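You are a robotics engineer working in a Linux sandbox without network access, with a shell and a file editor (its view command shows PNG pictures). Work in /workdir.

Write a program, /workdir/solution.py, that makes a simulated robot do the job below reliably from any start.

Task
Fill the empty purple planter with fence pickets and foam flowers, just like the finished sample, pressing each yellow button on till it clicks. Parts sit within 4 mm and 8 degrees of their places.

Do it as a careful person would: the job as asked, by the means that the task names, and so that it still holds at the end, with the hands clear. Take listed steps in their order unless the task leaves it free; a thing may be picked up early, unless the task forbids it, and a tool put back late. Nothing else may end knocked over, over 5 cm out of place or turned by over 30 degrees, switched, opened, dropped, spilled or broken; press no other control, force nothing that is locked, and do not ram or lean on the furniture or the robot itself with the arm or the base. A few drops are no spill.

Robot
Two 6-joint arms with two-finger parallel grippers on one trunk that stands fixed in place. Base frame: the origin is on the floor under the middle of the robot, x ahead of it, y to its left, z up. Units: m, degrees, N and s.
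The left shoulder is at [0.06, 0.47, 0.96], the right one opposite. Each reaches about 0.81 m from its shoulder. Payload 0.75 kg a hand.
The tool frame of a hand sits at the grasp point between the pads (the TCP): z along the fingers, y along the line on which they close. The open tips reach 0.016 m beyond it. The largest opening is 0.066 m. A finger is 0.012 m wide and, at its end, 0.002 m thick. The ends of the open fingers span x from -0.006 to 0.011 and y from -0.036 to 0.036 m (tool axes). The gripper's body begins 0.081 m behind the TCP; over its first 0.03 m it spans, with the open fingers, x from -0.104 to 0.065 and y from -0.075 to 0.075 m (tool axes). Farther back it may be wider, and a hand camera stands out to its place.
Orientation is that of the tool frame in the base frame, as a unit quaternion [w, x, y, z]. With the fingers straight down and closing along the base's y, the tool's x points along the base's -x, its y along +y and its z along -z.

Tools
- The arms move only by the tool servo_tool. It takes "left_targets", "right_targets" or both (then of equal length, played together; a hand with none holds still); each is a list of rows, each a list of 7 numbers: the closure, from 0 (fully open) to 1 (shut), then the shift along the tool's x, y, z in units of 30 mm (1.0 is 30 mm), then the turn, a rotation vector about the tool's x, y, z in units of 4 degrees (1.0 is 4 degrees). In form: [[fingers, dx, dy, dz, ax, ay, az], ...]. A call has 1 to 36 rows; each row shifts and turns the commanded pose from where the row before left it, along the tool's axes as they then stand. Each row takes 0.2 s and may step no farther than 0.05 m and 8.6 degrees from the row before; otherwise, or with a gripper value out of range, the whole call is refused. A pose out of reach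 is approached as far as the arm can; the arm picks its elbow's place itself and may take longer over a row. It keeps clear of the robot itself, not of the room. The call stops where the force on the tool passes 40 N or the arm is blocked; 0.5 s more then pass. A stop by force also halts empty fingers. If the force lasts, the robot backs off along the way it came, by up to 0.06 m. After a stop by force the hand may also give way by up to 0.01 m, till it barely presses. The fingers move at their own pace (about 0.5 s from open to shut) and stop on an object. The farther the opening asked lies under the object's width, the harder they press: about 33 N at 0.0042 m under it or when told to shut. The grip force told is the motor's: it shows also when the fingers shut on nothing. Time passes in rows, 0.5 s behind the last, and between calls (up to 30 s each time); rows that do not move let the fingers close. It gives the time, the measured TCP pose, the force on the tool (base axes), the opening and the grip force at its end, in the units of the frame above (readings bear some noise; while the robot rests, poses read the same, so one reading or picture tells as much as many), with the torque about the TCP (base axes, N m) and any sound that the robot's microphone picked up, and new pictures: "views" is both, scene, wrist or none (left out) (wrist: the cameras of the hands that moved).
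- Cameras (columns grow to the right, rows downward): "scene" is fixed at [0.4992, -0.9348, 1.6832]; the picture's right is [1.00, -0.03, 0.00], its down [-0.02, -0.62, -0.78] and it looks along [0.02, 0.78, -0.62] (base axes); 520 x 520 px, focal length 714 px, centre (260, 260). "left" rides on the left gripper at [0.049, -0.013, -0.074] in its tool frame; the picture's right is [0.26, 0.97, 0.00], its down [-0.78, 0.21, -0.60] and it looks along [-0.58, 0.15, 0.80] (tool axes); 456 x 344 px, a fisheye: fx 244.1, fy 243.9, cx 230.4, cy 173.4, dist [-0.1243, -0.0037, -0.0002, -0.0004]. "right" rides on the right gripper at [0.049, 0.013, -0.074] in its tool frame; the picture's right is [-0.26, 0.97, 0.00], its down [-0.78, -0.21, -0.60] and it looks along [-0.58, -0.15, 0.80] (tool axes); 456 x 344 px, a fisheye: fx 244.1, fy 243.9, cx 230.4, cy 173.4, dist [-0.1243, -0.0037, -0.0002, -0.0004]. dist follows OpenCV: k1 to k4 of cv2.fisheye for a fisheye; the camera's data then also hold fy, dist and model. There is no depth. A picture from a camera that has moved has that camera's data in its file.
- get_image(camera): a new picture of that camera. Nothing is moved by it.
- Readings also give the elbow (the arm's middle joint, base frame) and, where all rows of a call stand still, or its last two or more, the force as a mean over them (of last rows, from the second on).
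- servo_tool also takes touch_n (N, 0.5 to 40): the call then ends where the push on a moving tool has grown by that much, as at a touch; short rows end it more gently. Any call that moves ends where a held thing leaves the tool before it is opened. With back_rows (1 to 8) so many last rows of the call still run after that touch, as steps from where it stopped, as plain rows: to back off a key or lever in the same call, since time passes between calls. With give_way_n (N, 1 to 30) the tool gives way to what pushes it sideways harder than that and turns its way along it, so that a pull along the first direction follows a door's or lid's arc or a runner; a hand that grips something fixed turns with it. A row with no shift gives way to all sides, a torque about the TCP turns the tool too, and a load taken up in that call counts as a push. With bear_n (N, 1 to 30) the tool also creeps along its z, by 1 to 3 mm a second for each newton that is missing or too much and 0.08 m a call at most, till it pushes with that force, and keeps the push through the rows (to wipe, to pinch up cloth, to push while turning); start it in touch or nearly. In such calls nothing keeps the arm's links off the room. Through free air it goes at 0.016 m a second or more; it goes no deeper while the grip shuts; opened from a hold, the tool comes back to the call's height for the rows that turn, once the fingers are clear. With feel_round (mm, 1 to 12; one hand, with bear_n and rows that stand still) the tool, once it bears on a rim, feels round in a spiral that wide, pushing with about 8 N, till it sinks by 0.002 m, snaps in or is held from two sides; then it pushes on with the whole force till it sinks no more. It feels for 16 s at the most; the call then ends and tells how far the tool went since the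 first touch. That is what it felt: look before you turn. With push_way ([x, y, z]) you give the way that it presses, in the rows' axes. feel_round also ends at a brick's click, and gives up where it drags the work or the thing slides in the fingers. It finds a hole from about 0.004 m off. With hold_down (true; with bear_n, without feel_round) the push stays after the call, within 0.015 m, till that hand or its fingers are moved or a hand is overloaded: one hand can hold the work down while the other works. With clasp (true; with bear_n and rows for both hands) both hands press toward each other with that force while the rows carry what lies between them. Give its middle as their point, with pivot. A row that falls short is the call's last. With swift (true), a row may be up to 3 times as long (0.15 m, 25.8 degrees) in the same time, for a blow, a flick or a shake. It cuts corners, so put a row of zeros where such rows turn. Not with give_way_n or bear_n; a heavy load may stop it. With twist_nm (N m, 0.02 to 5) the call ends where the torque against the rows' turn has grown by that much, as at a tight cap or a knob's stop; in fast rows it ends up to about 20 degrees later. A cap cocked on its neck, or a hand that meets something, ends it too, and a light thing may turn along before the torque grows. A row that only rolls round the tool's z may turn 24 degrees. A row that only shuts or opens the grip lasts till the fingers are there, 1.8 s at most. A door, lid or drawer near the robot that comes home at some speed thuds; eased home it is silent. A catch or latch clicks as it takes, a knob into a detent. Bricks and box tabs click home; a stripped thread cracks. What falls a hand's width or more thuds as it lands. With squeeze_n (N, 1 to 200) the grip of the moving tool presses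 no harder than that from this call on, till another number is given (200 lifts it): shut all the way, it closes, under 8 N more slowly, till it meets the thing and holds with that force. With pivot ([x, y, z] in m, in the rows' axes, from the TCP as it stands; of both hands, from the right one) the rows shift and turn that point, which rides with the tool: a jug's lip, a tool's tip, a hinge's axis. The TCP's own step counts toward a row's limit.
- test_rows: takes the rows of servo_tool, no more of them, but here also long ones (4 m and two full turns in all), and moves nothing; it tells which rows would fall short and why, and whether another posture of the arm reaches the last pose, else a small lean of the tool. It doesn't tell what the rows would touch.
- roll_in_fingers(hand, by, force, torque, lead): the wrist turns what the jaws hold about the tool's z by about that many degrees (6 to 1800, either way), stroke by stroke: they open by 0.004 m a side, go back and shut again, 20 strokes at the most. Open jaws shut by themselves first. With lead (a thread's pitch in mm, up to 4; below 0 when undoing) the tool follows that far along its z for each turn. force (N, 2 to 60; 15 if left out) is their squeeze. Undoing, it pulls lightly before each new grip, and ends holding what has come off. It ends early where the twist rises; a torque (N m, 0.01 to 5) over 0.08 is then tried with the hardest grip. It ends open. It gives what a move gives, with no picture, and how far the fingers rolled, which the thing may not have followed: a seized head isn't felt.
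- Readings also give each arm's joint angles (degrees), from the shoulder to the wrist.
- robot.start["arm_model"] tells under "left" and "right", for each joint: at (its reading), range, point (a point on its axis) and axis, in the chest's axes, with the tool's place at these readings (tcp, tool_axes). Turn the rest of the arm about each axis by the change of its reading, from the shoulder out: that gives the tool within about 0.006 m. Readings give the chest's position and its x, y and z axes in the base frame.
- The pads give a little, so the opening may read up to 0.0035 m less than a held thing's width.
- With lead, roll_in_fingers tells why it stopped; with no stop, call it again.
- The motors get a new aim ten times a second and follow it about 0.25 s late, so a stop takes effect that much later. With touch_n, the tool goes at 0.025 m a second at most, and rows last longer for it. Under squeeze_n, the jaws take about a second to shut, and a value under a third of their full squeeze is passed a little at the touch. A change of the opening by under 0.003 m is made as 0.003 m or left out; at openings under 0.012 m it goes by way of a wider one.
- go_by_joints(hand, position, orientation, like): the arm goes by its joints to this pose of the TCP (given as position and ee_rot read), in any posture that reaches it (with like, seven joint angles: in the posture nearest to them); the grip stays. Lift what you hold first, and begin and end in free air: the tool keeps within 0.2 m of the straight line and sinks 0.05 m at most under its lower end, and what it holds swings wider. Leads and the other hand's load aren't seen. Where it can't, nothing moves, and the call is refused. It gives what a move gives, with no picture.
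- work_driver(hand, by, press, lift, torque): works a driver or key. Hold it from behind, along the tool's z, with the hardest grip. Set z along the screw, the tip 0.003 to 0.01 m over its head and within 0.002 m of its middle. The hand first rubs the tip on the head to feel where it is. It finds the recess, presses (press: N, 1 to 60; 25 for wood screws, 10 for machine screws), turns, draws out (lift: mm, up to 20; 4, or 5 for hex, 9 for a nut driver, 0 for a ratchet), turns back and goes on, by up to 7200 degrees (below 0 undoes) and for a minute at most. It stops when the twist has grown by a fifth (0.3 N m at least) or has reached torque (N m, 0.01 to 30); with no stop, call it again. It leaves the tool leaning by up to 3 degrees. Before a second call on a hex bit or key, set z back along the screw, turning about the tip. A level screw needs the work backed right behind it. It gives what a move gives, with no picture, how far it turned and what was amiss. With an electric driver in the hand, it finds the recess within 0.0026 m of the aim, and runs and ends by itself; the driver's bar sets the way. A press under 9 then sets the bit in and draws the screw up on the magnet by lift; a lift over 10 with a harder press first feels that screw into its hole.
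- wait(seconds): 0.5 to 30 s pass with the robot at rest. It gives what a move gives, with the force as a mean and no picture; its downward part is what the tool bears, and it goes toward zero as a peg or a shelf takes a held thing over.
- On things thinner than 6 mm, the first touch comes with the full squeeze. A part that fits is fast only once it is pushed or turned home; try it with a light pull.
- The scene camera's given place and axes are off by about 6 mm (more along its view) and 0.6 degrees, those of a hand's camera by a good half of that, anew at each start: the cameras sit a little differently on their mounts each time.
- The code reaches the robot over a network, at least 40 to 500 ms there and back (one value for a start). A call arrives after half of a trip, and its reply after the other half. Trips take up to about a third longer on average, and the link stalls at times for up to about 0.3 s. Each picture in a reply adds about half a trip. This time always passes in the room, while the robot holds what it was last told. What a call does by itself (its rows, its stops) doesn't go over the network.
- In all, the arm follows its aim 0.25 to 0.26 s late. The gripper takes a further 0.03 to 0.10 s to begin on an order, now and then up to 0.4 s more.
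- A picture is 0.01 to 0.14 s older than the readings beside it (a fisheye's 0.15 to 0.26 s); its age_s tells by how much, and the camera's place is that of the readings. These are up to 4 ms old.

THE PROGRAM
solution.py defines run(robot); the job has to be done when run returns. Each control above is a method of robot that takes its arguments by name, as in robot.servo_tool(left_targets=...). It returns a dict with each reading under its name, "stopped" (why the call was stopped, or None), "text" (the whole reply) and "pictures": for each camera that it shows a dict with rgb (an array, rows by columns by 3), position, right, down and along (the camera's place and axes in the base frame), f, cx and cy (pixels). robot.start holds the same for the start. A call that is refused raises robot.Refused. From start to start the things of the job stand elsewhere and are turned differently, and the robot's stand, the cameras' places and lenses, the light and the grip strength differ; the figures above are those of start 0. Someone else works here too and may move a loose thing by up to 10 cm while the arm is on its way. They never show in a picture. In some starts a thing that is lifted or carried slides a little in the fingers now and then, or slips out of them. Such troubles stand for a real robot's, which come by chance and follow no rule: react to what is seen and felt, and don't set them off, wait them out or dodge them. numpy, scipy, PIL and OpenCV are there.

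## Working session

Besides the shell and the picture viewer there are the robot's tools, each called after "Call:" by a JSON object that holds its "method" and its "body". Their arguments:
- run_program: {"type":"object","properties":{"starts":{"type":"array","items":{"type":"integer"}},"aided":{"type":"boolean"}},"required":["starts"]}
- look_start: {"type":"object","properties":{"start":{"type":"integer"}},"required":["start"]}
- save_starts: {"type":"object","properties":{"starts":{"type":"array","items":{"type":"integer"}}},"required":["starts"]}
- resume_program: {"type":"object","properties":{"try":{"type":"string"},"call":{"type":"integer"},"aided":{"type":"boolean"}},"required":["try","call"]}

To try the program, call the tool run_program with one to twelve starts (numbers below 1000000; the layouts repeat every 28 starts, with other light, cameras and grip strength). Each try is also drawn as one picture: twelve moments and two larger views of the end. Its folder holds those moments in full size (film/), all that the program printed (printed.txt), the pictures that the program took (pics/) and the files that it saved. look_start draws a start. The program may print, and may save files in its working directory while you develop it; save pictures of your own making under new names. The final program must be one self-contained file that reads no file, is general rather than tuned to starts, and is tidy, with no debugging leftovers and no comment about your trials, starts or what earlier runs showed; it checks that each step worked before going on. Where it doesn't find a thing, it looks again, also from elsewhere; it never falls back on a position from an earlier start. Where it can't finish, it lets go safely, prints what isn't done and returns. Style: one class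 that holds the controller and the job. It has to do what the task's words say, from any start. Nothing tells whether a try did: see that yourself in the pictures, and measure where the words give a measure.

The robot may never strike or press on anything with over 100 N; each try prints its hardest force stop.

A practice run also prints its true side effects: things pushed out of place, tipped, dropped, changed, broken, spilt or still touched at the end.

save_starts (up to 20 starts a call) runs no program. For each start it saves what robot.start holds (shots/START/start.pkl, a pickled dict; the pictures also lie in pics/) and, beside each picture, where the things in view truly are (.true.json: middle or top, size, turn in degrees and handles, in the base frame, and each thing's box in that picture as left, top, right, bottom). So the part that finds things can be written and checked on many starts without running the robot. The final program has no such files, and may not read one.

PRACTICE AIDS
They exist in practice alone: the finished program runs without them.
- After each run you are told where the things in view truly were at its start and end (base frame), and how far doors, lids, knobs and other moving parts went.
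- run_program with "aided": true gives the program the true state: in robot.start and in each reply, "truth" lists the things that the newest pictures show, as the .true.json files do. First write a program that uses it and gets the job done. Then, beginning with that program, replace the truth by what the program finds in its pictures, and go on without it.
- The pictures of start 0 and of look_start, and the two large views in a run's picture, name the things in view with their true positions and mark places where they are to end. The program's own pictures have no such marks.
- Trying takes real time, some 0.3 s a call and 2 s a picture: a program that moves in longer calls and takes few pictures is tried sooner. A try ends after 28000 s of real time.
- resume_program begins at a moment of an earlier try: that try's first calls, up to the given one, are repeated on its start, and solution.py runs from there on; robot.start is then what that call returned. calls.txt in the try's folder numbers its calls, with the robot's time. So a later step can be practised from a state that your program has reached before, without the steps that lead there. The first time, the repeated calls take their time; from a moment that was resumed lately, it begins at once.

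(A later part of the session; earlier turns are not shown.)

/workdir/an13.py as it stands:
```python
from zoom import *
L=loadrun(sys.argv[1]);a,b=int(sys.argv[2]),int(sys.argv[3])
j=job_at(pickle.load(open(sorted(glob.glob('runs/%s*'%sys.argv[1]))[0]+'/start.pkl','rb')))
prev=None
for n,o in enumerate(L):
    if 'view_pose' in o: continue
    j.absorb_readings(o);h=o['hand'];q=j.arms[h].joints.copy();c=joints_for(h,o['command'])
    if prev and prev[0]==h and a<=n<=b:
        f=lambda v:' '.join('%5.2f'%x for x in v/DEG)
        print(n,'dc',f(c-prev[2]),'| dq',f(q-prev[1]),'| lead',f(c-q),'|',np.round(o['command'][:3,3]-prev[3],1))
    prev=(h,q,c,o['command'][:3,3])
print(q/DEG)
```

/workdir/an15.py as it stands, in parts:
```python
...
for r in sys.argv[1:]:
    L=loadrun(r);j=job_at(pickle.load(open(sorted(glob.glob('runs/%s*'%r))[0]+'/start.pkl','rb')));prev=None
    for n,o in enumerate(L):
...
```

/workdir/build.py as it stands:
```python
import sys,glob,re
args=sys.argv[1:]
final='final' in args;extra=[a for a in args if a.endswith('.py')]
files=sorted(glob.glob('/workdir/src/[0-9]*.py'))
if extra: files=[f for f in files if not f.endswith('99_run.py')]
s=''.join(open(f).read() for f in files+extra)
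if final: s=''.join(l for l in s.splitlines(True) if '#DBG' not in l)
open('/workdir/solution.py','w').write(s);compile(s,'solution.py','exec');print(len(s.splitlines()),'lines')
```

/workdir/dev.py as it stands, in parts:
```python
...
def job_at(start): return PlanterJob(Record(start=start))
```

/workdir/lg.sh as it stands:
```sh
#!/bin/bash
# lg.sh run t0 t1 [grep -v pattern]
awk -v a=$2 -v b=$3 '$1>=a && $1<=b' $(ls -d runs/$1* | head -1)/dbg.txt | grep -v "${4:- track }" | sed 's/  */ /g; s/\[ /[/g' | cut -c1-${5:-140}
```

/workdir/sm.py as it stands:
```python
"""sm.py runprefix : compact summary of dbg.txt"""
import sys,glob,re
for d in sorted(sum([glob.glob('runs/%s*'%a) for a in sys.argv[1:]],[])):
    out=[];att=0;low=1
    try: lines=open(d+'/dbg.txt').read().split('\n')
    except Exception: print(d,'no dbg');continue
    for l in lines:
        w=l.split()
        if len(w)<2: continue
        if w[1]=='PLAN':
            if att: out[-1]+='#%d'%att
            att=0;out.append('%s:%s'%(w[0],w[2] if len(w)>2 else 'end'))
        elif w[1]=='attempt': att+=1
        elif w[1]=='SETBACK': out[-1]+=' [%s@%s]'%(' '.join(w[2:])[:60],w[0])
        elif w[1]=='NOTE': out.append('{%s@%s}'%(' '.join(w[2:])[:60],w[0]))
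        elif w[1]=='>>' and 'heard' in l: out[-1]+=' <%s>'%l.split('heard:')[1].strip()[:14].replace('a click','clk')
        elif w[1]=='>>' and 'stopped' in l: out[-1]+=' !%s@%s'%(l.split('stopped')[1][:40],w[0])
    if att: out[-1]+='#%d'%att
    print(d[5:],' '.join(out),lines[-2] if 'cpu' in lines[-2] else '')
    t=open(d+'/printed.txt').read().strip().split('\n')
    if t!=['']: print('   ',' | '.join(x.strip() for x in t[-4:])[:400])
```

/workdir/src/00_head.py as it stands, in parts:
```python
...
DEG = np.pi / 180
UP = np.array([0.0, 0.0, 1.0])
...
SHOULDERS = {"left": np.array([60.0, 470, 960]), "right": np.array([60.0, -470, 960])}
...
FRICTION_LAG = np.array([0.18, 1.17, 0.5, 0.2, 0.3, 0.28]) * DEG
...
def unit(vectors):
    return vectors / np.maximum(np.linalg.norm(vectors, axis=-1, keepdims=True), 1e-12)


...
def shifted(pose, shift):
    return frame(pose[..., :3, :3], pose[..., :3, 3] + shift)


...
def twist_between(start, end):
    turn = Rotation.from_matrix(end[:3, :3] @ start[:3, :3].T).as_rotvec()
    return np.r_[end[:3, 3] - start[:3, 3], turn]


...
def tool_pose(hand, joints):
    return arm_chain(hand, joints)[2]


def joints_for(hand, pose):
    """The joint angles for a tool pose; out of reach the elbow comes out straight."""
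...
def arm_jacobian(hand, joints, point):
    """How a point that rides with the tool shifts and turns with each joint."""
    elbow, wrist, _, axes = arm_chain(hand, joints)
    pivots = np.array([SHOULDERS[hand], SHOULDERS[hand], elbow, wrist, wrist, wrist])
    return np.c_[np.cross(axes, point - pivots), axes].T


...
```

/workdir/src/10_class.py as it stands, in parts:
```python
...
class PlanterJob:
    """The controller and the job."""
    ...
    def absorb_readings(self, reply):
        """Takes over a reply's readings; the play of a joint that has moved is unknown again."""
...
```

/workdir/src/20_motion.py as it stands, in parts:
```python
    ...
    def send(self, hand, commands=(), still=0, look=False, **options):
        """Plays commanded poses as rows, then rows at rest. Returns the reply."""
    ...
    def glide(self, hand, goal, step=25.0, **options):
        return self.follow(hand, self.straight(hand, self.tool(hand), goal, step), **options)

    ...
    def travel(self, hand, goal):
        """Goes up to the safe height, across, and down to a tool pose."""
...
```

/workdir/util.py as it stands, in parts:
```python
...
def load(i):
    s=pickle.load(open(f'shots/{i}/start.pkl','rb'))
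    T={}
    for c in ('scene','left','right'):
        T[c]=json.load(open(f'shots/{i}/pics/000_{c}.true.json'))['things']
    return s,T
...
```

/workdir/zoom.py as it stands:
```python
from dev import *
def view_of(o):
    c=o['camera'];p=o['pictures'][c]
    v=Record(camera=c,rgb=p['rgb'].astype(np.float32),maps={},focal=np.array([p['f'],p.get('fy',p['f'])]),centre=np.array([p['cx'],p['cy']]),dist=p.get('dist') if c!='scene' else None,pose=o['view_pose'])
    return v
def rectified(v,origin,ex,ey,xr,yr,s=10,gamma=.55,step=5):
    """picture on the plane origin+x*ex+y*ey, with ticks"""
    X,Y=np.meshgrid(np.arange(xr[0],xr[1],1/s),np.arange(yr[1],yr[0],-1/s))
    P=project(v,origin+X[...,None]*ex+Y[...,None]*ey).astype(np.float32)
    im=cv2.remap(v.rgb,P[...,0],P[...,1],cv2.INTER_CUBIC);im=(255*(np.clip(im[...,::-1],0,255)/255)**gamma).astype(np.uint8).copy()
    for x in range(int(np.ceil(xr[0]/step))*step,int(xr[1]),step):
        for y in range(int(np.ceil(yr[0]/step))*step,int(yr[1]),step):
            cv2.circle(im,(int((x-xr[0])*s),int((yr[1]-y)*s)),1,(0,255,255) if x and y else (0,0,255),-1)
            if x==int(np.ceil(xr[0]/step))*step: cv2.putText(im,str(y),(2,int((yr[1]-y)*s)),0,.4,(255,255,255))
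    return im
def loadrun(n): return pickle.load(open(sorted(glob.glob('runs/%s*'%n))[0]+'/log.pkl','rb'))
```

```bash
cd /workdir && python3 sm.py 017; ./lg.sh 017 0 999 "xxx" | grep "contact\|drive" | awk '{printf "%s; ", $0}' | sed 's/contact //g' | cut -c1-2600; echo; grep -n "attempt 2[01]" runs/017_start4/dbg.txt | head
```

```text
017_start4 70:tpi-22:L31/4=15#1 133:spi-67:L48/4=22#2 196:tpi+22:R25/4=13#1 261:spi+67:R10/4=13#1 318:mst-55:R36/4=13 [the medium stem doesn't go in@791]#30 800 cpu 55.73
127 drive [-0.36 -0.29 11.9 -0. 0.02 0.1 ] [2.7 -2.5 6.9]; 129 drive [-0.82 -0.18 2.8 0.07 0.1 -0. ] [3. -1. 6.6]; 177 [1.38 -1.06 -1.88] [1.28 0.89 0.03]; 190 drive [-0.46 -1.03 11.36 -0.12 0.09 0.2 ] [-12.9 5.6 2.8]; 191 drive [2.73 -2.26 8.43 -0.46 -0.36 0.23] [-7.7 4.5 11. ]; 255 drive [0.57 0.38 10.41 -0.04 0.04 -0.29] [-0.4 0.7 3.6]; 257 drive [1.31 0.83 5.87 0.14 -0.1 -0.24] [2. 1.9 7.7]; 312 drive [0.28 -1.74 12.46 -0.13 0.07 -0.29] [10.1 13.2 -2.4]; 314 drive [0.67 -0.17 4. 0.04 0.06 -0.08] [1.8 2.8 6.3]; 365 [-1.35 -1.87 -0.06] [-1.38 -1.9 0. ]; 378 [3.94 5.06 -3.02] [2.52 3.44 0.02]; 399 [2.44 0.46 -0.39] [2.27 0.28 0. ]; 406 [-0.24 0.18 -0.3 ] [-0.37 0.04 0. ]; 427 [-0. 0.79 -0.27] [-0.12 0.67 0. ]; 446 [0.95 -0.47 -0.07] [0.92 -0.5 0. ]; 464 [1.44 4.18 0.21] [1.53 4.28 0. ]; 473 [-1.46 -2.33 1.47] [-0.93 -1.75 0. ]; 485 [-0.25 -2.25 -0.51] [-0.43 -2.44 0. ]; 496 [-0.28 0.59 -0.45] [-0.47 0.38 0. ]; 505 [0.17 0.23 2.58] [1.14 1.33 0.01]; 517 [0.79 0.71 -1.32] [0.3 0.15 0. ]; 533 [-2.07 -0.92 -0.51] [-2.26 -1.13 0. ]; 541 [1.47 0.58 -0.52] [1.27 0.36 0. ]; 550 [-3.52 -4.76 -0.73] [-3.75 -5.01 0. ]; 572 [0.58 -0.41 -0.44] [0.37 -0.65 0. ]; 584 [1.53 0.89 -0.34] [1.36 0.71 0. ]; 598 [-0.09 1.37 -0.54] [-0.35 1.08 0. ]; 608 [-0.09 -1.84 -0.82] [-0.46 -2.24 0.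 ]; 633 [4.43 4.81 -7.21] [4.43 4.81 -7.21]; 653 [-0.9 -0.87 -0.94] [-1.36 -1.37 0. ]; 669 [2.36 2.39 3.63] [4.41 4.72 0.05]; 684 [-1.72 -0.31 -2.72] [-3.05 -1.75 0.02]; 698 [-0.71 -3.43 -1.84] [-1.81 -4.67 0.01]; 715 [0.69 0.28 -0.97] [0.08 -0.42 0. ]; 731 [-1.25 -0.25 -1.34] [-1.98 -1.07 0.01]; 740 [1.73 0.6 -1.27] [1.02 -0.19 0.01]; 748 [-0.71 2.2 -1.12] [-1.36 1.5 0. ]; 770 [0.36 -0.52 -0.61] [-0. -0.92 0. ]; 790 [1.66 1.15 -1.04] [1.15 0.59 0. ]; 

649:640   attempt 20 [-0.31  1.1   1.52]
672:657   attempt 21 [ 0.34 -0.25  0.12]
```

```bash
cd /workdir && ./lg.sh 017 345 407 " track .*\(holder\|sample\)" 125 | sed 's/medium stem held//; s/right planter//'; python3 an13.py 017 383 392 | cut -c1-150
```

```text
345 track 234  True 1.0 93 2.84 [-1.02 -0.27 -1.03 -0.2 -0.23 -0.06]
345 locate 234  *0.61/84/0.5 0.66/85/0.5 0.65/83/0.0 [0.11 0.14 -0.01 0.08 -0.07 0.01]
346 track 236  True 1.0 66 0.52 [0.36 0.29 -0.4 -0.03 -0.2 -0.03]
346 locate 236  0.56/84/0.2 *0.71/83/0.2 0.69/81/0.1 [1.68 1.93 -1.37 1.42 -1.25 0.29]
349 track 240  True 1.0 81 1.31 [-0.14 -0.07 -0.61 -0.15 -0.39 -0.09]
349 locate 240  *0.61/83/0.2 0.63/84/0.3 0.63/81/0.0 [0.12 0.08 0.03 0.04 -0.07 0.02]
349 attempt 0 [-0.05 -0.38 -0.98]
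351 probe [0.73 0.72 4.37] 1.4 -0.7
352 probe [-0.02 -0.84 0.1 ] 0.0 -1.2
352 probe [0.24 -0.64 0.26] 0.0 -2.7
353 probe [0.17 -0.14 1.48] 0.0 -2.7
354 probe [0.33 0.5 1.52] 1.6 0.0
355 probe [-0.25 -0.76 0.17] 1.6 -6.8
356 probe [0.8 3.39 6.56] 1.6 -4.5
357 probe [1.46 1.32 3.6 ] 0.0 0.4
358 probe [-0.17 0.07 1.07] 0.0 -1.3
359 probe [-0.64 -0.24 -0.2 ] 0.3 -1.7
360 probe [0.43 0.77 1.74] 0.3 -4.7
360 probe [0.24 0.29 1.84] 0.3 -4.5
362 probe [0.07 -0.09 0.2 ] 0.0 -0.5
362 probe [0.34 0.63 0.17] 1.6 -0.2
363 probe [-0.09 -0.27 -0.09] 1.6 -1.4
364 probe [0.22 -0.12 -0.27] 3.0 2.3
365 probe [0.94 0.93 -0.3 ] 4.6 2.3
365 track 258  True 0.97 87 1.37 [-0.3 -0.52 -0.25 -0.01 -0.27 0.01]
365 locate 258  0.67/83/0.0 *0.65/88/0.6 0.63/84/0.0 [-2.5 -3.23 -0.11 -2.46 2.02 -0.01]
365 contact [-1.35 -1.87 -0.06] [-1.38 -1.9 0. ]
368 track 262  True 1.0 86 2.79 [-0.29 -0.16 -0.89 -0.16 -0.32 -0.17]
368 locate 262  *0.54/87/0.0 0.61/83/0.0 0.65/82/0.1 [-0. 0.24 -0.04 0.16 -0.01 -0.04]
368 attempt 1 [0.04 0.35 0.43]
369 probe [0.42 0.41 2.68] 1.7 0.4
370 probe [-0.14 -0.4 1.62] 1.7 0.4
371 probe [-0.27 -0.34 1.53] 1.7 1.6
372 probe [-0.48 -0.5 1.3 ] 1.7 1.0
373 probe [-0.49 -0.61 1.11] 1.7 2.1
374 probe [-0.29 -0.26 1.29] 1.7 -0.2
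374 probe [0.22 0.65 0.55] 2.6 3.9
375 probe [0. -0.32 -1.32] 0.0 2.6
376 probe [1.05 1.58 -1. ] 1.9 3.7
377 probe [-0.95 -1.25 -3.6 ] 1.9 -2.4
378 probe [-0.86 -0.5 -3.11] 4.9 0.5
378 track 274  True 1.0 86 0.59 [-0.03 -0.02 -0.37 0.08 -0.28 -0.01]
378 locate 274  0.41/87/0.0 *0.55/82/0.2 0.51/83/0.1 [4.72 5.47 -0.05 3.58 -3.04 0.24]
378 contact [3.94 5.06 -3.02] [2.52 3.44 0.02]
380 track 277  True 1.0 87 0.99 [-0.33 -0.12 -0.42 -0.1 -0.32 -0.08]
380 locate 277  *0.55/82/0.3 0.64/83/0.2 0.63/82/0.1 [0.02 0.01 -0.01 0. -0.01 0. ]
383 track 280  True 0.96 81 0.72 [0. -0.18 -0.35 0.01 -0.29 -0. ]
383 locate 280  0.52/82/0.0 *0.70/81/0.0 0.69/81/0.0 [0.93 1.01 -2.76 0.94 -0.97 0.01]
383 attempt 2 [0.17 -0.12 1.31]
384 probe [0.3 -0.2 0.94] 0.0 -3.0
385 probe [0.69 0.6 -0.36] 0.3 6.3
386 probe [0.12 -1.03 -0.28] 0.3 -4.0
386 probe [-1.45 -0.23 0.01] 0.3 -2.2
387 probe [-0.26 1.16 3.09] 0.3 -3.8
388 probe [0.6 -0.66 -0.45] 0.0 4.6
389 probe [-0.7 -0.81 0.68] 0.0 -4.1
390 probe [0.34 0.49 -0.49] 0.0 5.4
391 probe [1.47 1.76 0.95] 3.0 -0.6
392 probe [-0.02 -0.72 0.1 ] 0.7 -4.0
392 probe [-0.81 -0.08 1.06] 0.7 -2.8
393 probe [0.63 -0.09 1.55] 0.7 2.5
394 probe [0.63 -0.09 1.55] 0.7 0.3
395 probe [-0.49 0.63 1.29] 0.7 2.1
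396 probe [0.72 -1.2 0.33] 0.6 0.5
397 probe [1.26 -0.06 -0.68] 0.6 4.7
398 probe [1.82 1. -0.95] 1.9 6.1
398 probe [0.88 0.33 -0.69] 3.8 2.4
399 probe [0.68 -0. -0.68] 5.4 3.7
399 track 300  True 0.95 82 1.18 [-0.16 -0.09 -0.53 -0.05 -0.43 -0.05]
399 locate 300  0.74/82/0.0 *0.80/80/0.3 0.73/82/0.0 [1.58 0.26 -0.04 0.29 -1.12 0.45]
399 contact [2.44 0.46 -0.39] [2.27 0.28 0. ]
402 track 303  True 0.93 88 1.67 [-0.29 -0.05 -0.36 -0.11 -0.41 -0.07]
402 locate 303  *0.71/80/0.0 0.74/82/0.0 0.75/80/0.1 [-0.23 0.17 -0.07 0.12 0.13 -0.09]
402 attempt 3 [-0.3 -0.09 -0.59]
403 probe [-0.07 0.67 -0.1 ] 0.0 5.6
404 probe [-0.03 0.67 -0.07] 1.6 5.5
404 probe [0.06 0.35 -0.19] 1.6 4.6
405 probe [0.06 0.22 -0.39] 3.0 4.8
406 probe [0.02 -0. -0.39] 4.6 6.1
406 track 309  True 0.94 78 1.45 [-0.21 -0.37 -0.06 -0.06 -0.37 -0.06]
406 locate 309  *0.75/81/0.0 0.76/83/0.2 0.80/80/0.1 [-0.37 -0.12 -0.08 -0.05 0.22 -0.07]
406 contact [-0.24 0.18 -0.3 ] [-0.37 0.04 0. ]
384 dc -0.09  0.74 -1.61  0.07  0.86 -0.16 | dq -0.02  0.23 -1.41  0.11  0.86 -0.11 | lead -0.29 -0.29  1.23  0.11 -0.91 -0.15 | [1.2 0.2 0.7]
385 dc -0.03  0.23 -0.14  0.02 -0.09 -0.03 | dq -0.11  0.32 -0.37 -0.01  0.14 -0.10 | lead -0.22 -0.39  1.46  0.14 -1.13 -0.09 | [ 0.5  0.2 -1.6]
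386 dc  0.36 -0.59  1.06 -0.19 -0.45  0.41 | dq -0.01 -0.03  1.28  0.00 -0.92 -0.01 | lead  0.16 -0.95  1.24 -0.06 -0.66  0.33 | [-3.6  1.1  0.6]
387 dc  0.07 -0.03  0.54 -0.05 -0.50  0.11 | dq  0.06 -0.03  0.10 -0.11 -0.18  0.10 | lead  0.16 -0.96  1.68  0.01 -0.98  0.35 | [-0.6  0.5 -2.5]
388 dc  0.05 -0.42  0.10 -0.02  0.32  0.03 | dq  0.03 -0.09  0.19 -0.08 -0.22  0.03 | lead  0.18 -1.29  1.59  0.07 -0.43  0.35 | [-0.8 -0.5  3.8]
389 dc  0.05 -0.36  0.16 -0.02  0.21  0.04 | dq  0.13 -0.32 -0.11 -0.01  0.80  0.08 | lead  0.10 -1.33  1.86  0.05 -1.03  0.31 | [-0.8 -0.4  2.9]
391 dc -0.25  0.60 -1.29  0.14  0.67 -0.31 | dq  0.09 -0.02 -0.98  0.01  0.65  0.03 | lead -0.23 -0.71  1.55  0.18 -1.01 -0.03 | [ 2.5 -0.6  0.5]
392 dc -0.17  0.09  1.16  0.06 -1.26 -0.10 | dq -0.20  0.20  1.43  0.08 -1.63 -0.02 | lead -0.20 -0.81  1.28  0.15 -0.63 -0.11 | [ 1.9 -0.1 -7. ]
[-16.65 -13.13 100.02   1.93  92.11  -0.6 ]
```

```bash
cd /workdir && python3 - <<'EOF'
from zoom import *
L=loadrun('017');print([L[n]['right_joint angles'] for n in (240,)],[L[n]['left_joint angles'] for n in (50,100)],L[160]['right_joint angles'])
EOF
python3 an13.py 017 241 257 | cut -c1-150; python3 show.py 017 0 999 i=232,234,240,258,309 c=5 o=2 s=3 crop=170,0,270,220
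```

```text
[[63.7, 50.8, 0.0, 46.1, -6.1, 48.8, 13.9]] [[34.1, 24.1, 0.0, 90.7, 38.2, 54.4, -77.7], [22.5, 25.6, 0.0, 105.0, 68.1, 52.6, -114.2]] [52.6, 46.6, 0.0, 49.9, 14.8, 62.3, -35.0]
241 dc  0.03 -0.03  0.64 -0.08 -0.60  0.13 | dq -0.05 -0.01  0.32  0.08 -0.57 -0.10 | lead -0.19 -2.19  0.85  0.16 -0.58 -0.42 | [-0.5 -0.2 -3. ]
242 dc -0.03 -0.22  0.90 -0.04 -0.68  0.06 | dq -0.02 -0.09  0.90 -0.00 -0.62 -0.01 | lead -0.20 -2.32  0.85  0.12 -0.63 -0.36 | [-0.2 -1.  -2.5]
243 dc  0.30  0.79 -1.08 -0.21  0.32  0.36 | dq  0.01 -0.03  0.07 -0.11 -0.12  0.19 | lead  0.09 -1.50 -0.30  0.02 -0.19 -0.19 | [-1.6  3.3 -2.2]
244 dc -0.02 -0.87  0.79  0.02  0.08 -0.04 | dq  0.05 -0.09 -0.01 -0.07 -0.02  0.01 | lead  0.02 -2.27  0.49  0.12 -0.09 -0.24 | [-0.8 -2.1  4.5]
245 dc -0.02  0.23  0.62 -0.07 -0.85  0.09 | dq  0.00 -0.04  0.14 -0.01 -0.28  0.09 | lead  0.00 -2.00  0.97  0.06 -0.66 -0.23 | [ 0.2  0.  -5.5]
246 dc  0.10  0.28 -1.01 -0.01  0.73  0.03 | dq  0.00 -0.02  0.18 -0.01  0.09  0.01 | lead  0.10 -1.70 -0.22  0.06 -0.03 -0.21 | [-0.3  1.5  2.4]
247 dc -0.10  0.78 -0.72  0.07 -0.08 -0.12 | dq  0.08 -0.02 -0.88 -0.00  0.13  0.01 | lead -0.08 -0.90 -0.05  0.14 -0.23 -0.33 | [ 1.8  1.4 -4. ]
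248 dc -0.25 -0.84  1.25  0.16 -0.43 -0.27 | dq -0.16 -0.01  0.47  0.11 -0.22 -0.10 | lead -0.16 -1.73  0.72  0.19 -0.44 -0.50 | [ 1.1 -3.3  1.8]
249 dc  0.36 -0.38  0.31 -0.28  0.11  0.47 | dq  0.11 -0.01  0.37 -0.11 -0.02  0.09 | lead  0.09 -2.10  0.66  0.01 -0.31 -0.12 | [-3.6  0.7  2.1]
250 dc -0.19  0.17  0.38  0.10 -0.57 -0.17 | dq  0.01 -0.14  0.51  0.02 -0.41  0.01 | lead -0.10 -1.78  0.52  0.09 -0.48 -0.30 | [ 1.7 -0.7 -3.7]
251 dc -0.16  0.66 -1.08  0.17  0.40 -0.27 | dq -0.04 -0.04 -0.18 -0.01 -0.06  0.01 | lead -0.21 -1.08 -0.37  0.27 -0.01 -0.59 | [ 2.3  1.1 -0.9]
252 dc  0.18 -0.26 -0.05 -0.12  0.33  0.20 | dq  0.00  0.01 -0.09  0.00  0.20 -0.02 | lead -0.03 -1.35 -0.34  0.15  0.12 -0.37 | [-1.8  0.4  2.9]
253 dc  0.00 -0.39  1.27 -0.09 -0.87  0.13 | dq -0.01 -0.03  0.37 -0.00 -0.32  0.00 | lead -0.02 -1.72  0.56  0.06 -0.43 -0.24 | [-0.7 -1.4 -2.7]
254 dc -0.09  0.04  0.36  0.03 -0.40 -0.06 | dq  0.00 -0.01  0.11 -0.01 -0.28  0.01 | lead -0.11 -1.67  0.82  0.10 -0.55 -0.31 | [ 0.7 -0.5 -2.2]
255 dc -0.04 -0.61  0.16  0.08  0.44 -0.12 | dq -0.00 -0.13  0.24  0.01  0.01 -0.01 | lead -0.15 -2.15  0.74  0.17 -0.11 -0.42 | [-0.2 -1.4  5.1]
256 dc  0.07  0.50  0.45 -0.16 -0.94  0.24 | dq -0.00 -0.24  0.58 -0.09 -0.60  0.01 | lead -0.07 -1.41  0.61  0.11 -0.45 -0.20 | [-0.3  0.9 -7.2]
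257 dc  0.10  0.04  0.38 -0.13 -0.41  0.20 | dq -0.00 -0.03  0.20 -0.10 -0.48  0.11 | lead  0.03 -1.34  0.78  0.08 -0.37 -0.10 | [-1.   0.2 -2.4]
[-16.65 -13.13 100.02   1.93  92.11  -0.6 ]
5
```

View /workdir/v/a.png

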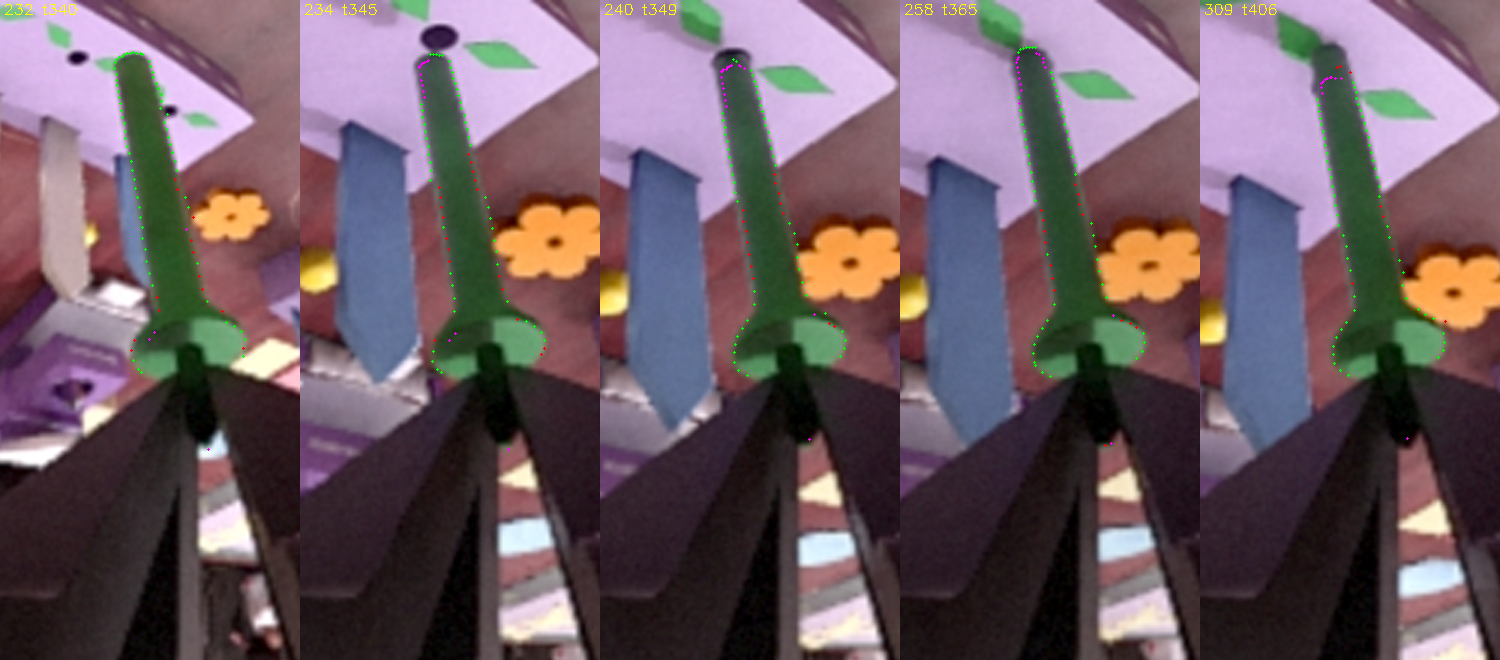

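```bash
cd /workdir && cat > an16.py <<'EOF'
from zoom import *
S=[]
for r in sys.argv[1:]:
    L=loadrun(r);j=job_at(pickle.load(open(sorted(glob.glob('runs/%s*'%r))[0]+'/start.pkl','rb')));prev=None;cen=np.array([0,-.7,0.05,0,-.1,-.1]);w=FRICTION_LAG/DEG
    for n,o in enumerate(L):
        if 'view_pose' in o: continue
        j.absorb_readings(o);h=o['hand'];q=j.arms[h].joints.copy();c=joints_for(h,o['command'])
        if prev and prev[0]==h:
            tw=twist_between(prev[3],o['command']);fine=np.linalg.norm(tw[3:])<1e-6 and 0<np.linalg.norm(tw[:3])<14
            J=arm_jacobian(h,q,tool_pose(h,q)[:3,3]-90*UP)[:3]*DEG
            dc,dq,lead=(c-prev[2])/DEG,(q-prev[1])/DEG,(c-q)/DEG
            x=lead+dq-cen;pred=x-np.clip(x,-w,w);x0=x-dc
            rev=(abs(x)>.7*w)&(x0*np.sign(x)<.3*w)
            e=J@(dq-pred);rad=unit((tool_pose(h,q)[:3,3]-SHOULDERS[h])*(1,1,0))
            if fine: S.append(np.r_[e@rad,e@np.cross(UP,rad),e[2],rev,q[2]/DEG,abs(dc[2]),np.linalg.norm(J@pred),(J@pred)[2],dq-pred])
            cen=cen+.75*np.clip(abs(dq)/.13-.5,0,1)*(lead-np.sign(dq)*w-cen);cen=np.clip(cen,lead-w,lead+w)
        prev=(h,q,c,o['command'].copy())
S=np.array(S)
def rep(name,m): print('%-28s n=%3d'%(name,m.sum()),'rad',np.percentile(abs(S[m,0]),[50,80]),'tan',np.percentile(abs(S[m,1]),[50,80]),'z',np.percentile(abs(S[m,2]),[50,80]),'mean',S[m,:3].mean(0)) if m.sum() else 0
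for nm,b in(('elbow<55',S[:,9]<55),('elbow>55',S[:,9]>=55)):
    r=(S[:,4]+S[:,5]+S[:,7])>0
    rep(nm+' no rev',b&~r);rep(nm+' no rev, down>1.3',b&~r&(S[:,12]<-1.3));rep(nm+' no rev, small',b&~r&(S[:,11]<1));rep(nm+' rev',b&r);rep(nm+' rev q0',b&(S[:,3]>0));rep(nm+' no rev q0,q3',b&(S[:,3]+S[:,6]==0))
EOF
python3 an16.py 015_start4 016_start4 015_start1 017
```

```text
elbow<55 no rev              n=154 rad [0.59 1.12] tan [0.18 0.67] z [1.25 1.88] mean [ 0.03 -0.04  0.07]
elbow<55 no rev, down>1.3    n= 70 rad [0.61 1.09] tan [0.15 0.38] z [1.45 1.94] mean [ 0.39 -0.08  0.53]
elbow<55 no rev, small       n= 22 rad [0.32 0.83] tan [0.34 0.76] z [0.32 0.55] mean [-0.12 -0.1   0.06]
elbow<55 rev                 n=168 rad [0.66 1.39] tan [0.22 0.61] z [1.32 2.16] mean [-0.1   0.03 -0.03]
elbow<55 rev q0              n= 91 rad [0.56 0.96] tan [0.36 0.76] z [1.05 1.93] mean [-0.11 -0.02 -0.23]
elbow<55 no rev q0,q3        n=219 rad [0.63 1.32] tan [0.18 0.52] z [1.31 2.11] mean [ 0.02 -0.01  0.16]
elbow>55 no rev              n=377 rad [0.46 1.01] tan [0.27 0.63] z [0.5  1.32] mean [ 0.22 -0.02  0.34]
elbow>55 no rev, down>1.3    n=170 rad [0.65 1.36] tan [0.28 0.59] z [0.88 1.72] mean [ 0.55 -0.13  0.77]
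elbow>55 no rev, small       n=104 rad [0.26 0.55] tan [0.2  0.58] z [0.18 0.55] mean [-0.01 -0.    0.  ]
elbow>55 rev                 n=244 rad [0.57 1.1 ] tan [0.31 0.7 ] z [0.64 1.37] mean [-0.04 -0.03 -0.03]
elbow>55 rev q0              n=171 rad [0.46 1.03] tan [0.44 0.91] z [0.6  1.25] mean [ 0.15 -0.04  0.19]
elbow>55 no rev q0,q3        n=366 rad [0.51 1.01] tan [0.22 0.57] z [0.55 1.32] mean [0.12 0.   0.21]
```

```bash
cd /workdir && cat > exp/x6.py <<'EOF'

def run(robot):
    j=PlanterJob(robot);f=lambda v:' '.join('%5.2f'%x for x in v/DEG)
    out=open('x6.txt','w')
    for hand,q in (('right',(60,35,46,-6,55,14)),('left',(-34,10,90,-38,60,77))):
        arm=j.arms[hand];P=tool_pose(hand,np.array(q)*DEG);P[2,3]=max(P[2,3],940);j.travel(hand,P)
        def go(tag,c=None,t=None):
            b=arm.joints;j.send(hand,[tool_pose(hand,c) if t is None else shifted(arm.command,t)])
            print(tag,f(arm.joints-b),'|',f(joints_for(hand,arm.command)-arm.joints),file=out)
        for rep in range(6):
            j.glide(hand,shifted(P,12*UP),step=5,still=1);j.glide(hand,P,step=5,still=1)
            e=np.eye(6)*DEG
            go('%s%d arm '%(hand[0],rep),arm.joints+arm.middle+e[1]*.8)
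            for k in range(4):
                c=joints_for(hand,arm.command)
                if rep%3==0: go('   rot ',c+.3*e[1])
                elif rep%3==1: go('   tra ',t=tool_pose(hand,c+.25*e[1]-.17*e[2]-.08*e[4])[:3,3]-arm.command[:3,3])
                else: go('   wri ',c+(.3,.15,-.7,-.15)[k]*e[4])
EOF
python3 build.py exp/x6.py
```

```text
1791 lines
```

Call:
{"method": "run_program", "body": {"starts": [1], "aided": true}}

```text
start 1: the program ran to its end; ended at 141 s after 88 calls; force stops 0; side effects: none; picture: runs/018_start1/film.png
truly, at the start (base frame, m): doll planter middle [0.332, 0.041, 0.778], turned 171.0 degrees; short fence picket middle [0.467, -0.158, 0.816], turned -90.0 degrees; tall fence picket middle [0.466, -0.203, 0.828], turned -90.0 degrees; tall fence picket middle [0.466, -0.068, 0.828], turned -90.0 degrees; short fence picket middle [0.467, -0.113, 0.816], turned -90.0 degrees; medium flower stem middle [0.428, -0.135, 0.81], turned -90.0 degrees; foam blossom middle [0.347, -0.149, 0.764], turned 78.0 degrees; tall flower stem middle [0.428, -0.19, 0.823], turned -90.0 degrees; foam blossom middle [0.433, 0.164, 0.764], turned 105.0 degrees; short flower stem middle [0.428, -0.08, 0.799], turned -90.0 degrees; foam blossom middle [0.349, 0.141, 0.764], turned 49.0 degrees; flower button middle [0.347, -0.048, 0.766], turned -169.0 degrees; flower button middle [0.288, 0.139, 0.766], turned 70.0 degrees; flower button middle [0.631, -0.185, 0.766], turned 120.0 degrees; stick holder middle [0.45, -0.135, 0.771], turned -90.0 degrees; glue dish middle [0.57, 0.105, 0.771], turned -90.0 degrees
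truly, at the end (base frame, m): doll planter middle [0.332, 0.041, 0.778], turned 171.0 degrees; short fence picket middle [0.467, -0.158, 0.816], turned -90.0 degrees; tall fence picket middle [0.466, -0.203, 0.828], turned -90.0 degrees; tall fence picket middle [0.466, -0.068, 0.828], turned -90.0 degrees; short fence picket middle [0.467, -0.113, 0.816], turned -90.0 degrees; medium flower stem middle [0.428, -0.135, 0.81], turned -90.0 degrees; foam blossom middle [0.347, -0.149, 0.764], turned 78.0 degrees; tall flower stem middle [0.428, -0.19, 0.823], turned -90.0 degrees; foam blossom middle [0.433, 0.164, 0.764], turned 105.0 degrees; short flower stem middle [0.428, -0.08, 0.799], turned -90.0 degrees; foam blossom middle [0.349, 0.141, 0.764], turned 49.0 degrees; flower button middle [0.347, -0.048, 0.766], turned -169.0 degrees; flower button middle [0.288, 0.139, 0.766], turned 70.0 degrees; flower button middle [0.631, -0.185, 0.766], turned 120.0 degrees; punch lever middle [0.617, 0.235, 0.847], turned to -0.0 degrees (shut 0.0, open 20.0); glue dish middle [0.57, 0.105, 0.771], turned -90.0 degrees
truly, parts that move: punch lever turns from 0 (shut) to 20 (open) degrees: -0 at the start, -0 to -0 on the way, -0 at the end
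```

```bash
cd /workdir && cat runs/018*/x6.txt | sed 's/ 0\./ ./g; s/-0\./-./g; s/  */ /g'
```

```text
r0 arm -.01 .00 .40 .10 -.50 .02 | -.07 -.55 .65 .04 -.44 .05
 rot .01 -.00 .11 .11 .20 -.00 | -.08 -.25 .54 -.07 -.64 .05
 rot -.01 .00 .10 -.01 -.29 -.00 | -.07 .05 .44 -.05 -.35 .05
 rot -.02 .02 .30 -.19 -.22 .01 | -.05 .32 .14 .14 -.12 .04
 rot .02 .47 -.19 .01 .42 -.02 | -.07 .15 .34 .13 -.54 .06
r1 arm .01 -.05 .19 -.40 .01 .48 | -.09 -.28 .29 .28 -.53 -.06
 tra -.00 .02 -.12 -.01 .07 .01 | -.09 -.04 .23 .28 -.68 -.06
 tra .00 .03 -.07 .00 .02 -.00 | -.09 .18 .13 .27 -.78 -.05
 tra .03 .07 -.10 .02 -.09 .00 | -.11 .36 .06 .24 -.77 -.03
 tra -.00 .45 -.31 -.00 .01 .01 | -.11 .16 .20 .24 -.86 -.03
r2 arm .03 -.01 -.10 -.08 .30 .02 | -.11 -.27 .23 .42 -.56 -.28
 wri .01 .00 -.68 .17 .61 -.03 | -.12 -.27 .91 .25 -.87 -.25
 wri .00 .03 -.30 .03 .20 .02 | -.12 -.30 1.21 .22 -.92 -.27
 wri -.00 .02 .01 .48 -.39 -.51 | -.12 -.32 1.20 -.26 -1.22 .24
 wri -.01 .02 .02 -.01 -.49 -.01 | -.11 -.34 1.18 -.25 -.88 .25
r3 arm .01 -.14 .58 -.01 -.40 .09 | -.09 -.42 .24 .04 -.32 .15
 rot -.01 .01 .09 .09 -.31 .01 | -.07 -.12 .15 -.05 -.01 .14
 rot .00 .03 -.06 .00 .43 -.01 | -.07 .15 .21 -.05 -.44 .15
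 rot .02 .03 -.06 -.10 -.28 -.00 | -.09 .42 .27 .05 -.16 .15
 rot .01 .38 -.04 .01 .07 .01 | -.10 .34 .32 .04 -.23 .14
r4 arm .01 -.00 .03 .11 -.18 -.11 | -.13 -.44 .54 .22 -.46 -.14
 tra .00 -.02 .07 -.01 -.01 -.00 | -.13 -.17 .30 .22 -.52 -.13
 tra -.01 .03 -.07 -.00 .02 -.00 | -.12 .05 .19 .21 -.63 -.11
 tra .01 .07 -.12 .01 -.01 .00 | -.14 .23 .14 .20 -.69 -.10
 tra -.01 .34 -.19 .01 -.01 .00 | -.13 .14 .16 .18 -.76 -.09
r5 arm -.01 -.03 -.12 -.02 .29 .10 | -.08 -.30 .31 .26 -.50 -.24
 wri .01 .05 -.17 .11 .42 .00 | -.09 -.35 .48 .15 -.61 -.24
 wri -.00 -.02 -.01 .00 -.02 .00 | -.08 -.33 .49 .15 -.45 -.24
 wri .01 .01 -.22 -.09 -.21 -.01 | -.10 -.34 .71 .25 -.93 -.23
 wri -.01 .03 -.16 .00 .02 -.00 | -.09 -.38 .87 .24 -1.10 -.23
l0 arm -.00 .03 .02 .01 -.01 .00 | -.22 .59 -.39 .19 .10 -.36
 rot -.04 .09 -.03 .11 -.02 -.19 | -.18 .79 -.36 .08 .12 -.17
 rot -.00 .03 -.00 .00 -.00 -.00 | -.17 1.06 -.36 .07 .12 -.17
 rot -.02 .34 -.03 -.32 .01 .20 | -.15 1.02 -.33 .40 .12 -.36
 rot -.01 .42 .00 .22 .20 -.19 | -.14 .90 -.34 .17 -.08 -.18
l1 arm .01 .03 .03 -.00 -.00 .09 | -.18 .48 -.14 .08 -.16 -.21
 tra -.02 -.01 .02 -.00 -.07 -.00 | -.15 .75 -.34 .05 -.14 -.14
 tra -.00 .02 .01 .00 -.00 .00 | -.13 .99 -.52 .01 -.20 -.08
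 tra -.02 .28 -.10 .00 -.00 .01 | -.10 .97 -.60 -.02 -.26 -.02
 tra .02 .31 -.19 -.00 .01 .18 | -.11 .91 -.58 -.06 -.32 -.13
l2 arm -.01 .02 .02 -.00 .00 .10 | -.16 .59 -.25 .26 -.07 -.29
 wri .01 -.01 -.00 .20 .21 -.21 | -.17 .60 -.25 .07 .02 -.08
 wri -.00 .00 -.01 .01 .02 .01 | -.17 .59 -.24 .06 .15 -.09
 wri .01 .00 -.00 -.20 -.11 .30 | -.17 .59 -.24 .25 -.43 -.39
 wri .01 .04 -.03 -.09 -.10 -.09 | -.18 .55 -.21 .35 -.48 -.30
l3 arm .03 .02 .02 -.01 .00 -.01 | -.19 .54 -.26 .41 -.15 -.42
 rot .03 .11 -.01 .00 .10 .01 | -.22 .73 -.25 .40 -.25 -.43
 rot -.01 .10 -.09 .09 -.01 -.02 | -.21 .93 -.15 .31 -.25 -.41
 rot -.05 .29 -.01 .00 -.09 .13 | -.16 .94 -.15 .31 -.15 -.54
 rot -.05 .44 .03 .24 -.01 -.19 | -.11 .80 -.17 .07 -.14 -.34
l4 arm -.02 .02 .02 .00 .01 .11 | -.21 .50 -.13 .26 -.23 -.19
 tra .01 -.00 -.01 -.00 -.00 -.00 | -.20 .77 -.30 .23 -.28 -.12
 tra .01 .22 -.10 .01 -.01 -.01 | -.20 .81 -.38 .19 -.33 -.04
 tra -.01 .24 -.11 .00 .01 .01 | -.18 .83 -.44 .15 -.40 .02
 tra .01 .16 -.09 .01 -.12 .09 | -.17 .92 -.53 .11 -.34 -.00
l5 arm .01 .04 .02 -.08 .01 -.10 | -.23 .55 -.32 .46 -.10 -.44
 wri -.00 .02 .02 .17 .21 -.11 | -.23 .54 -.35 .28 -.01 -.33
 wri -.01 -.00 .01 .01 -.01 -.01 | -.23 .54 -.36 .27 .14 -.32
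 wri -.03 .00 -.02 -.10 -.60 -.08 | -.20 .54 -.34 .37 .04 -.24
 wri -.01 .01 -.01 -.01 .09 .01 | -.19 .53 -.33 .38 -.21 -.25
```

```bash
cd /workdir && ls && wc -l src/*.py
```

```text
an1.py
an10.py
an11.py
an12.py
an13.py
an14.py
an15.py
an16.py
an2.py
an3.py
an4.py
an5.py
an6.py
an7.py
an8.py
an9.py
build.py
dev.py
exp
lg.sh
lib.py
pics
replay.py
runs
shots
show.py
sm.py
solution.py
src
start0
t1.py
t2.py
t3.py
t4.py
util.py
v
zoom.py
  660 src/00_head.py
  247 src/10_class.py
  132 src/20_motion.py
  168 src/30_see.py
  161 src/40_plan.py
  405 src/50_skills.py
   32 src/99_run.py
 1805 total
```

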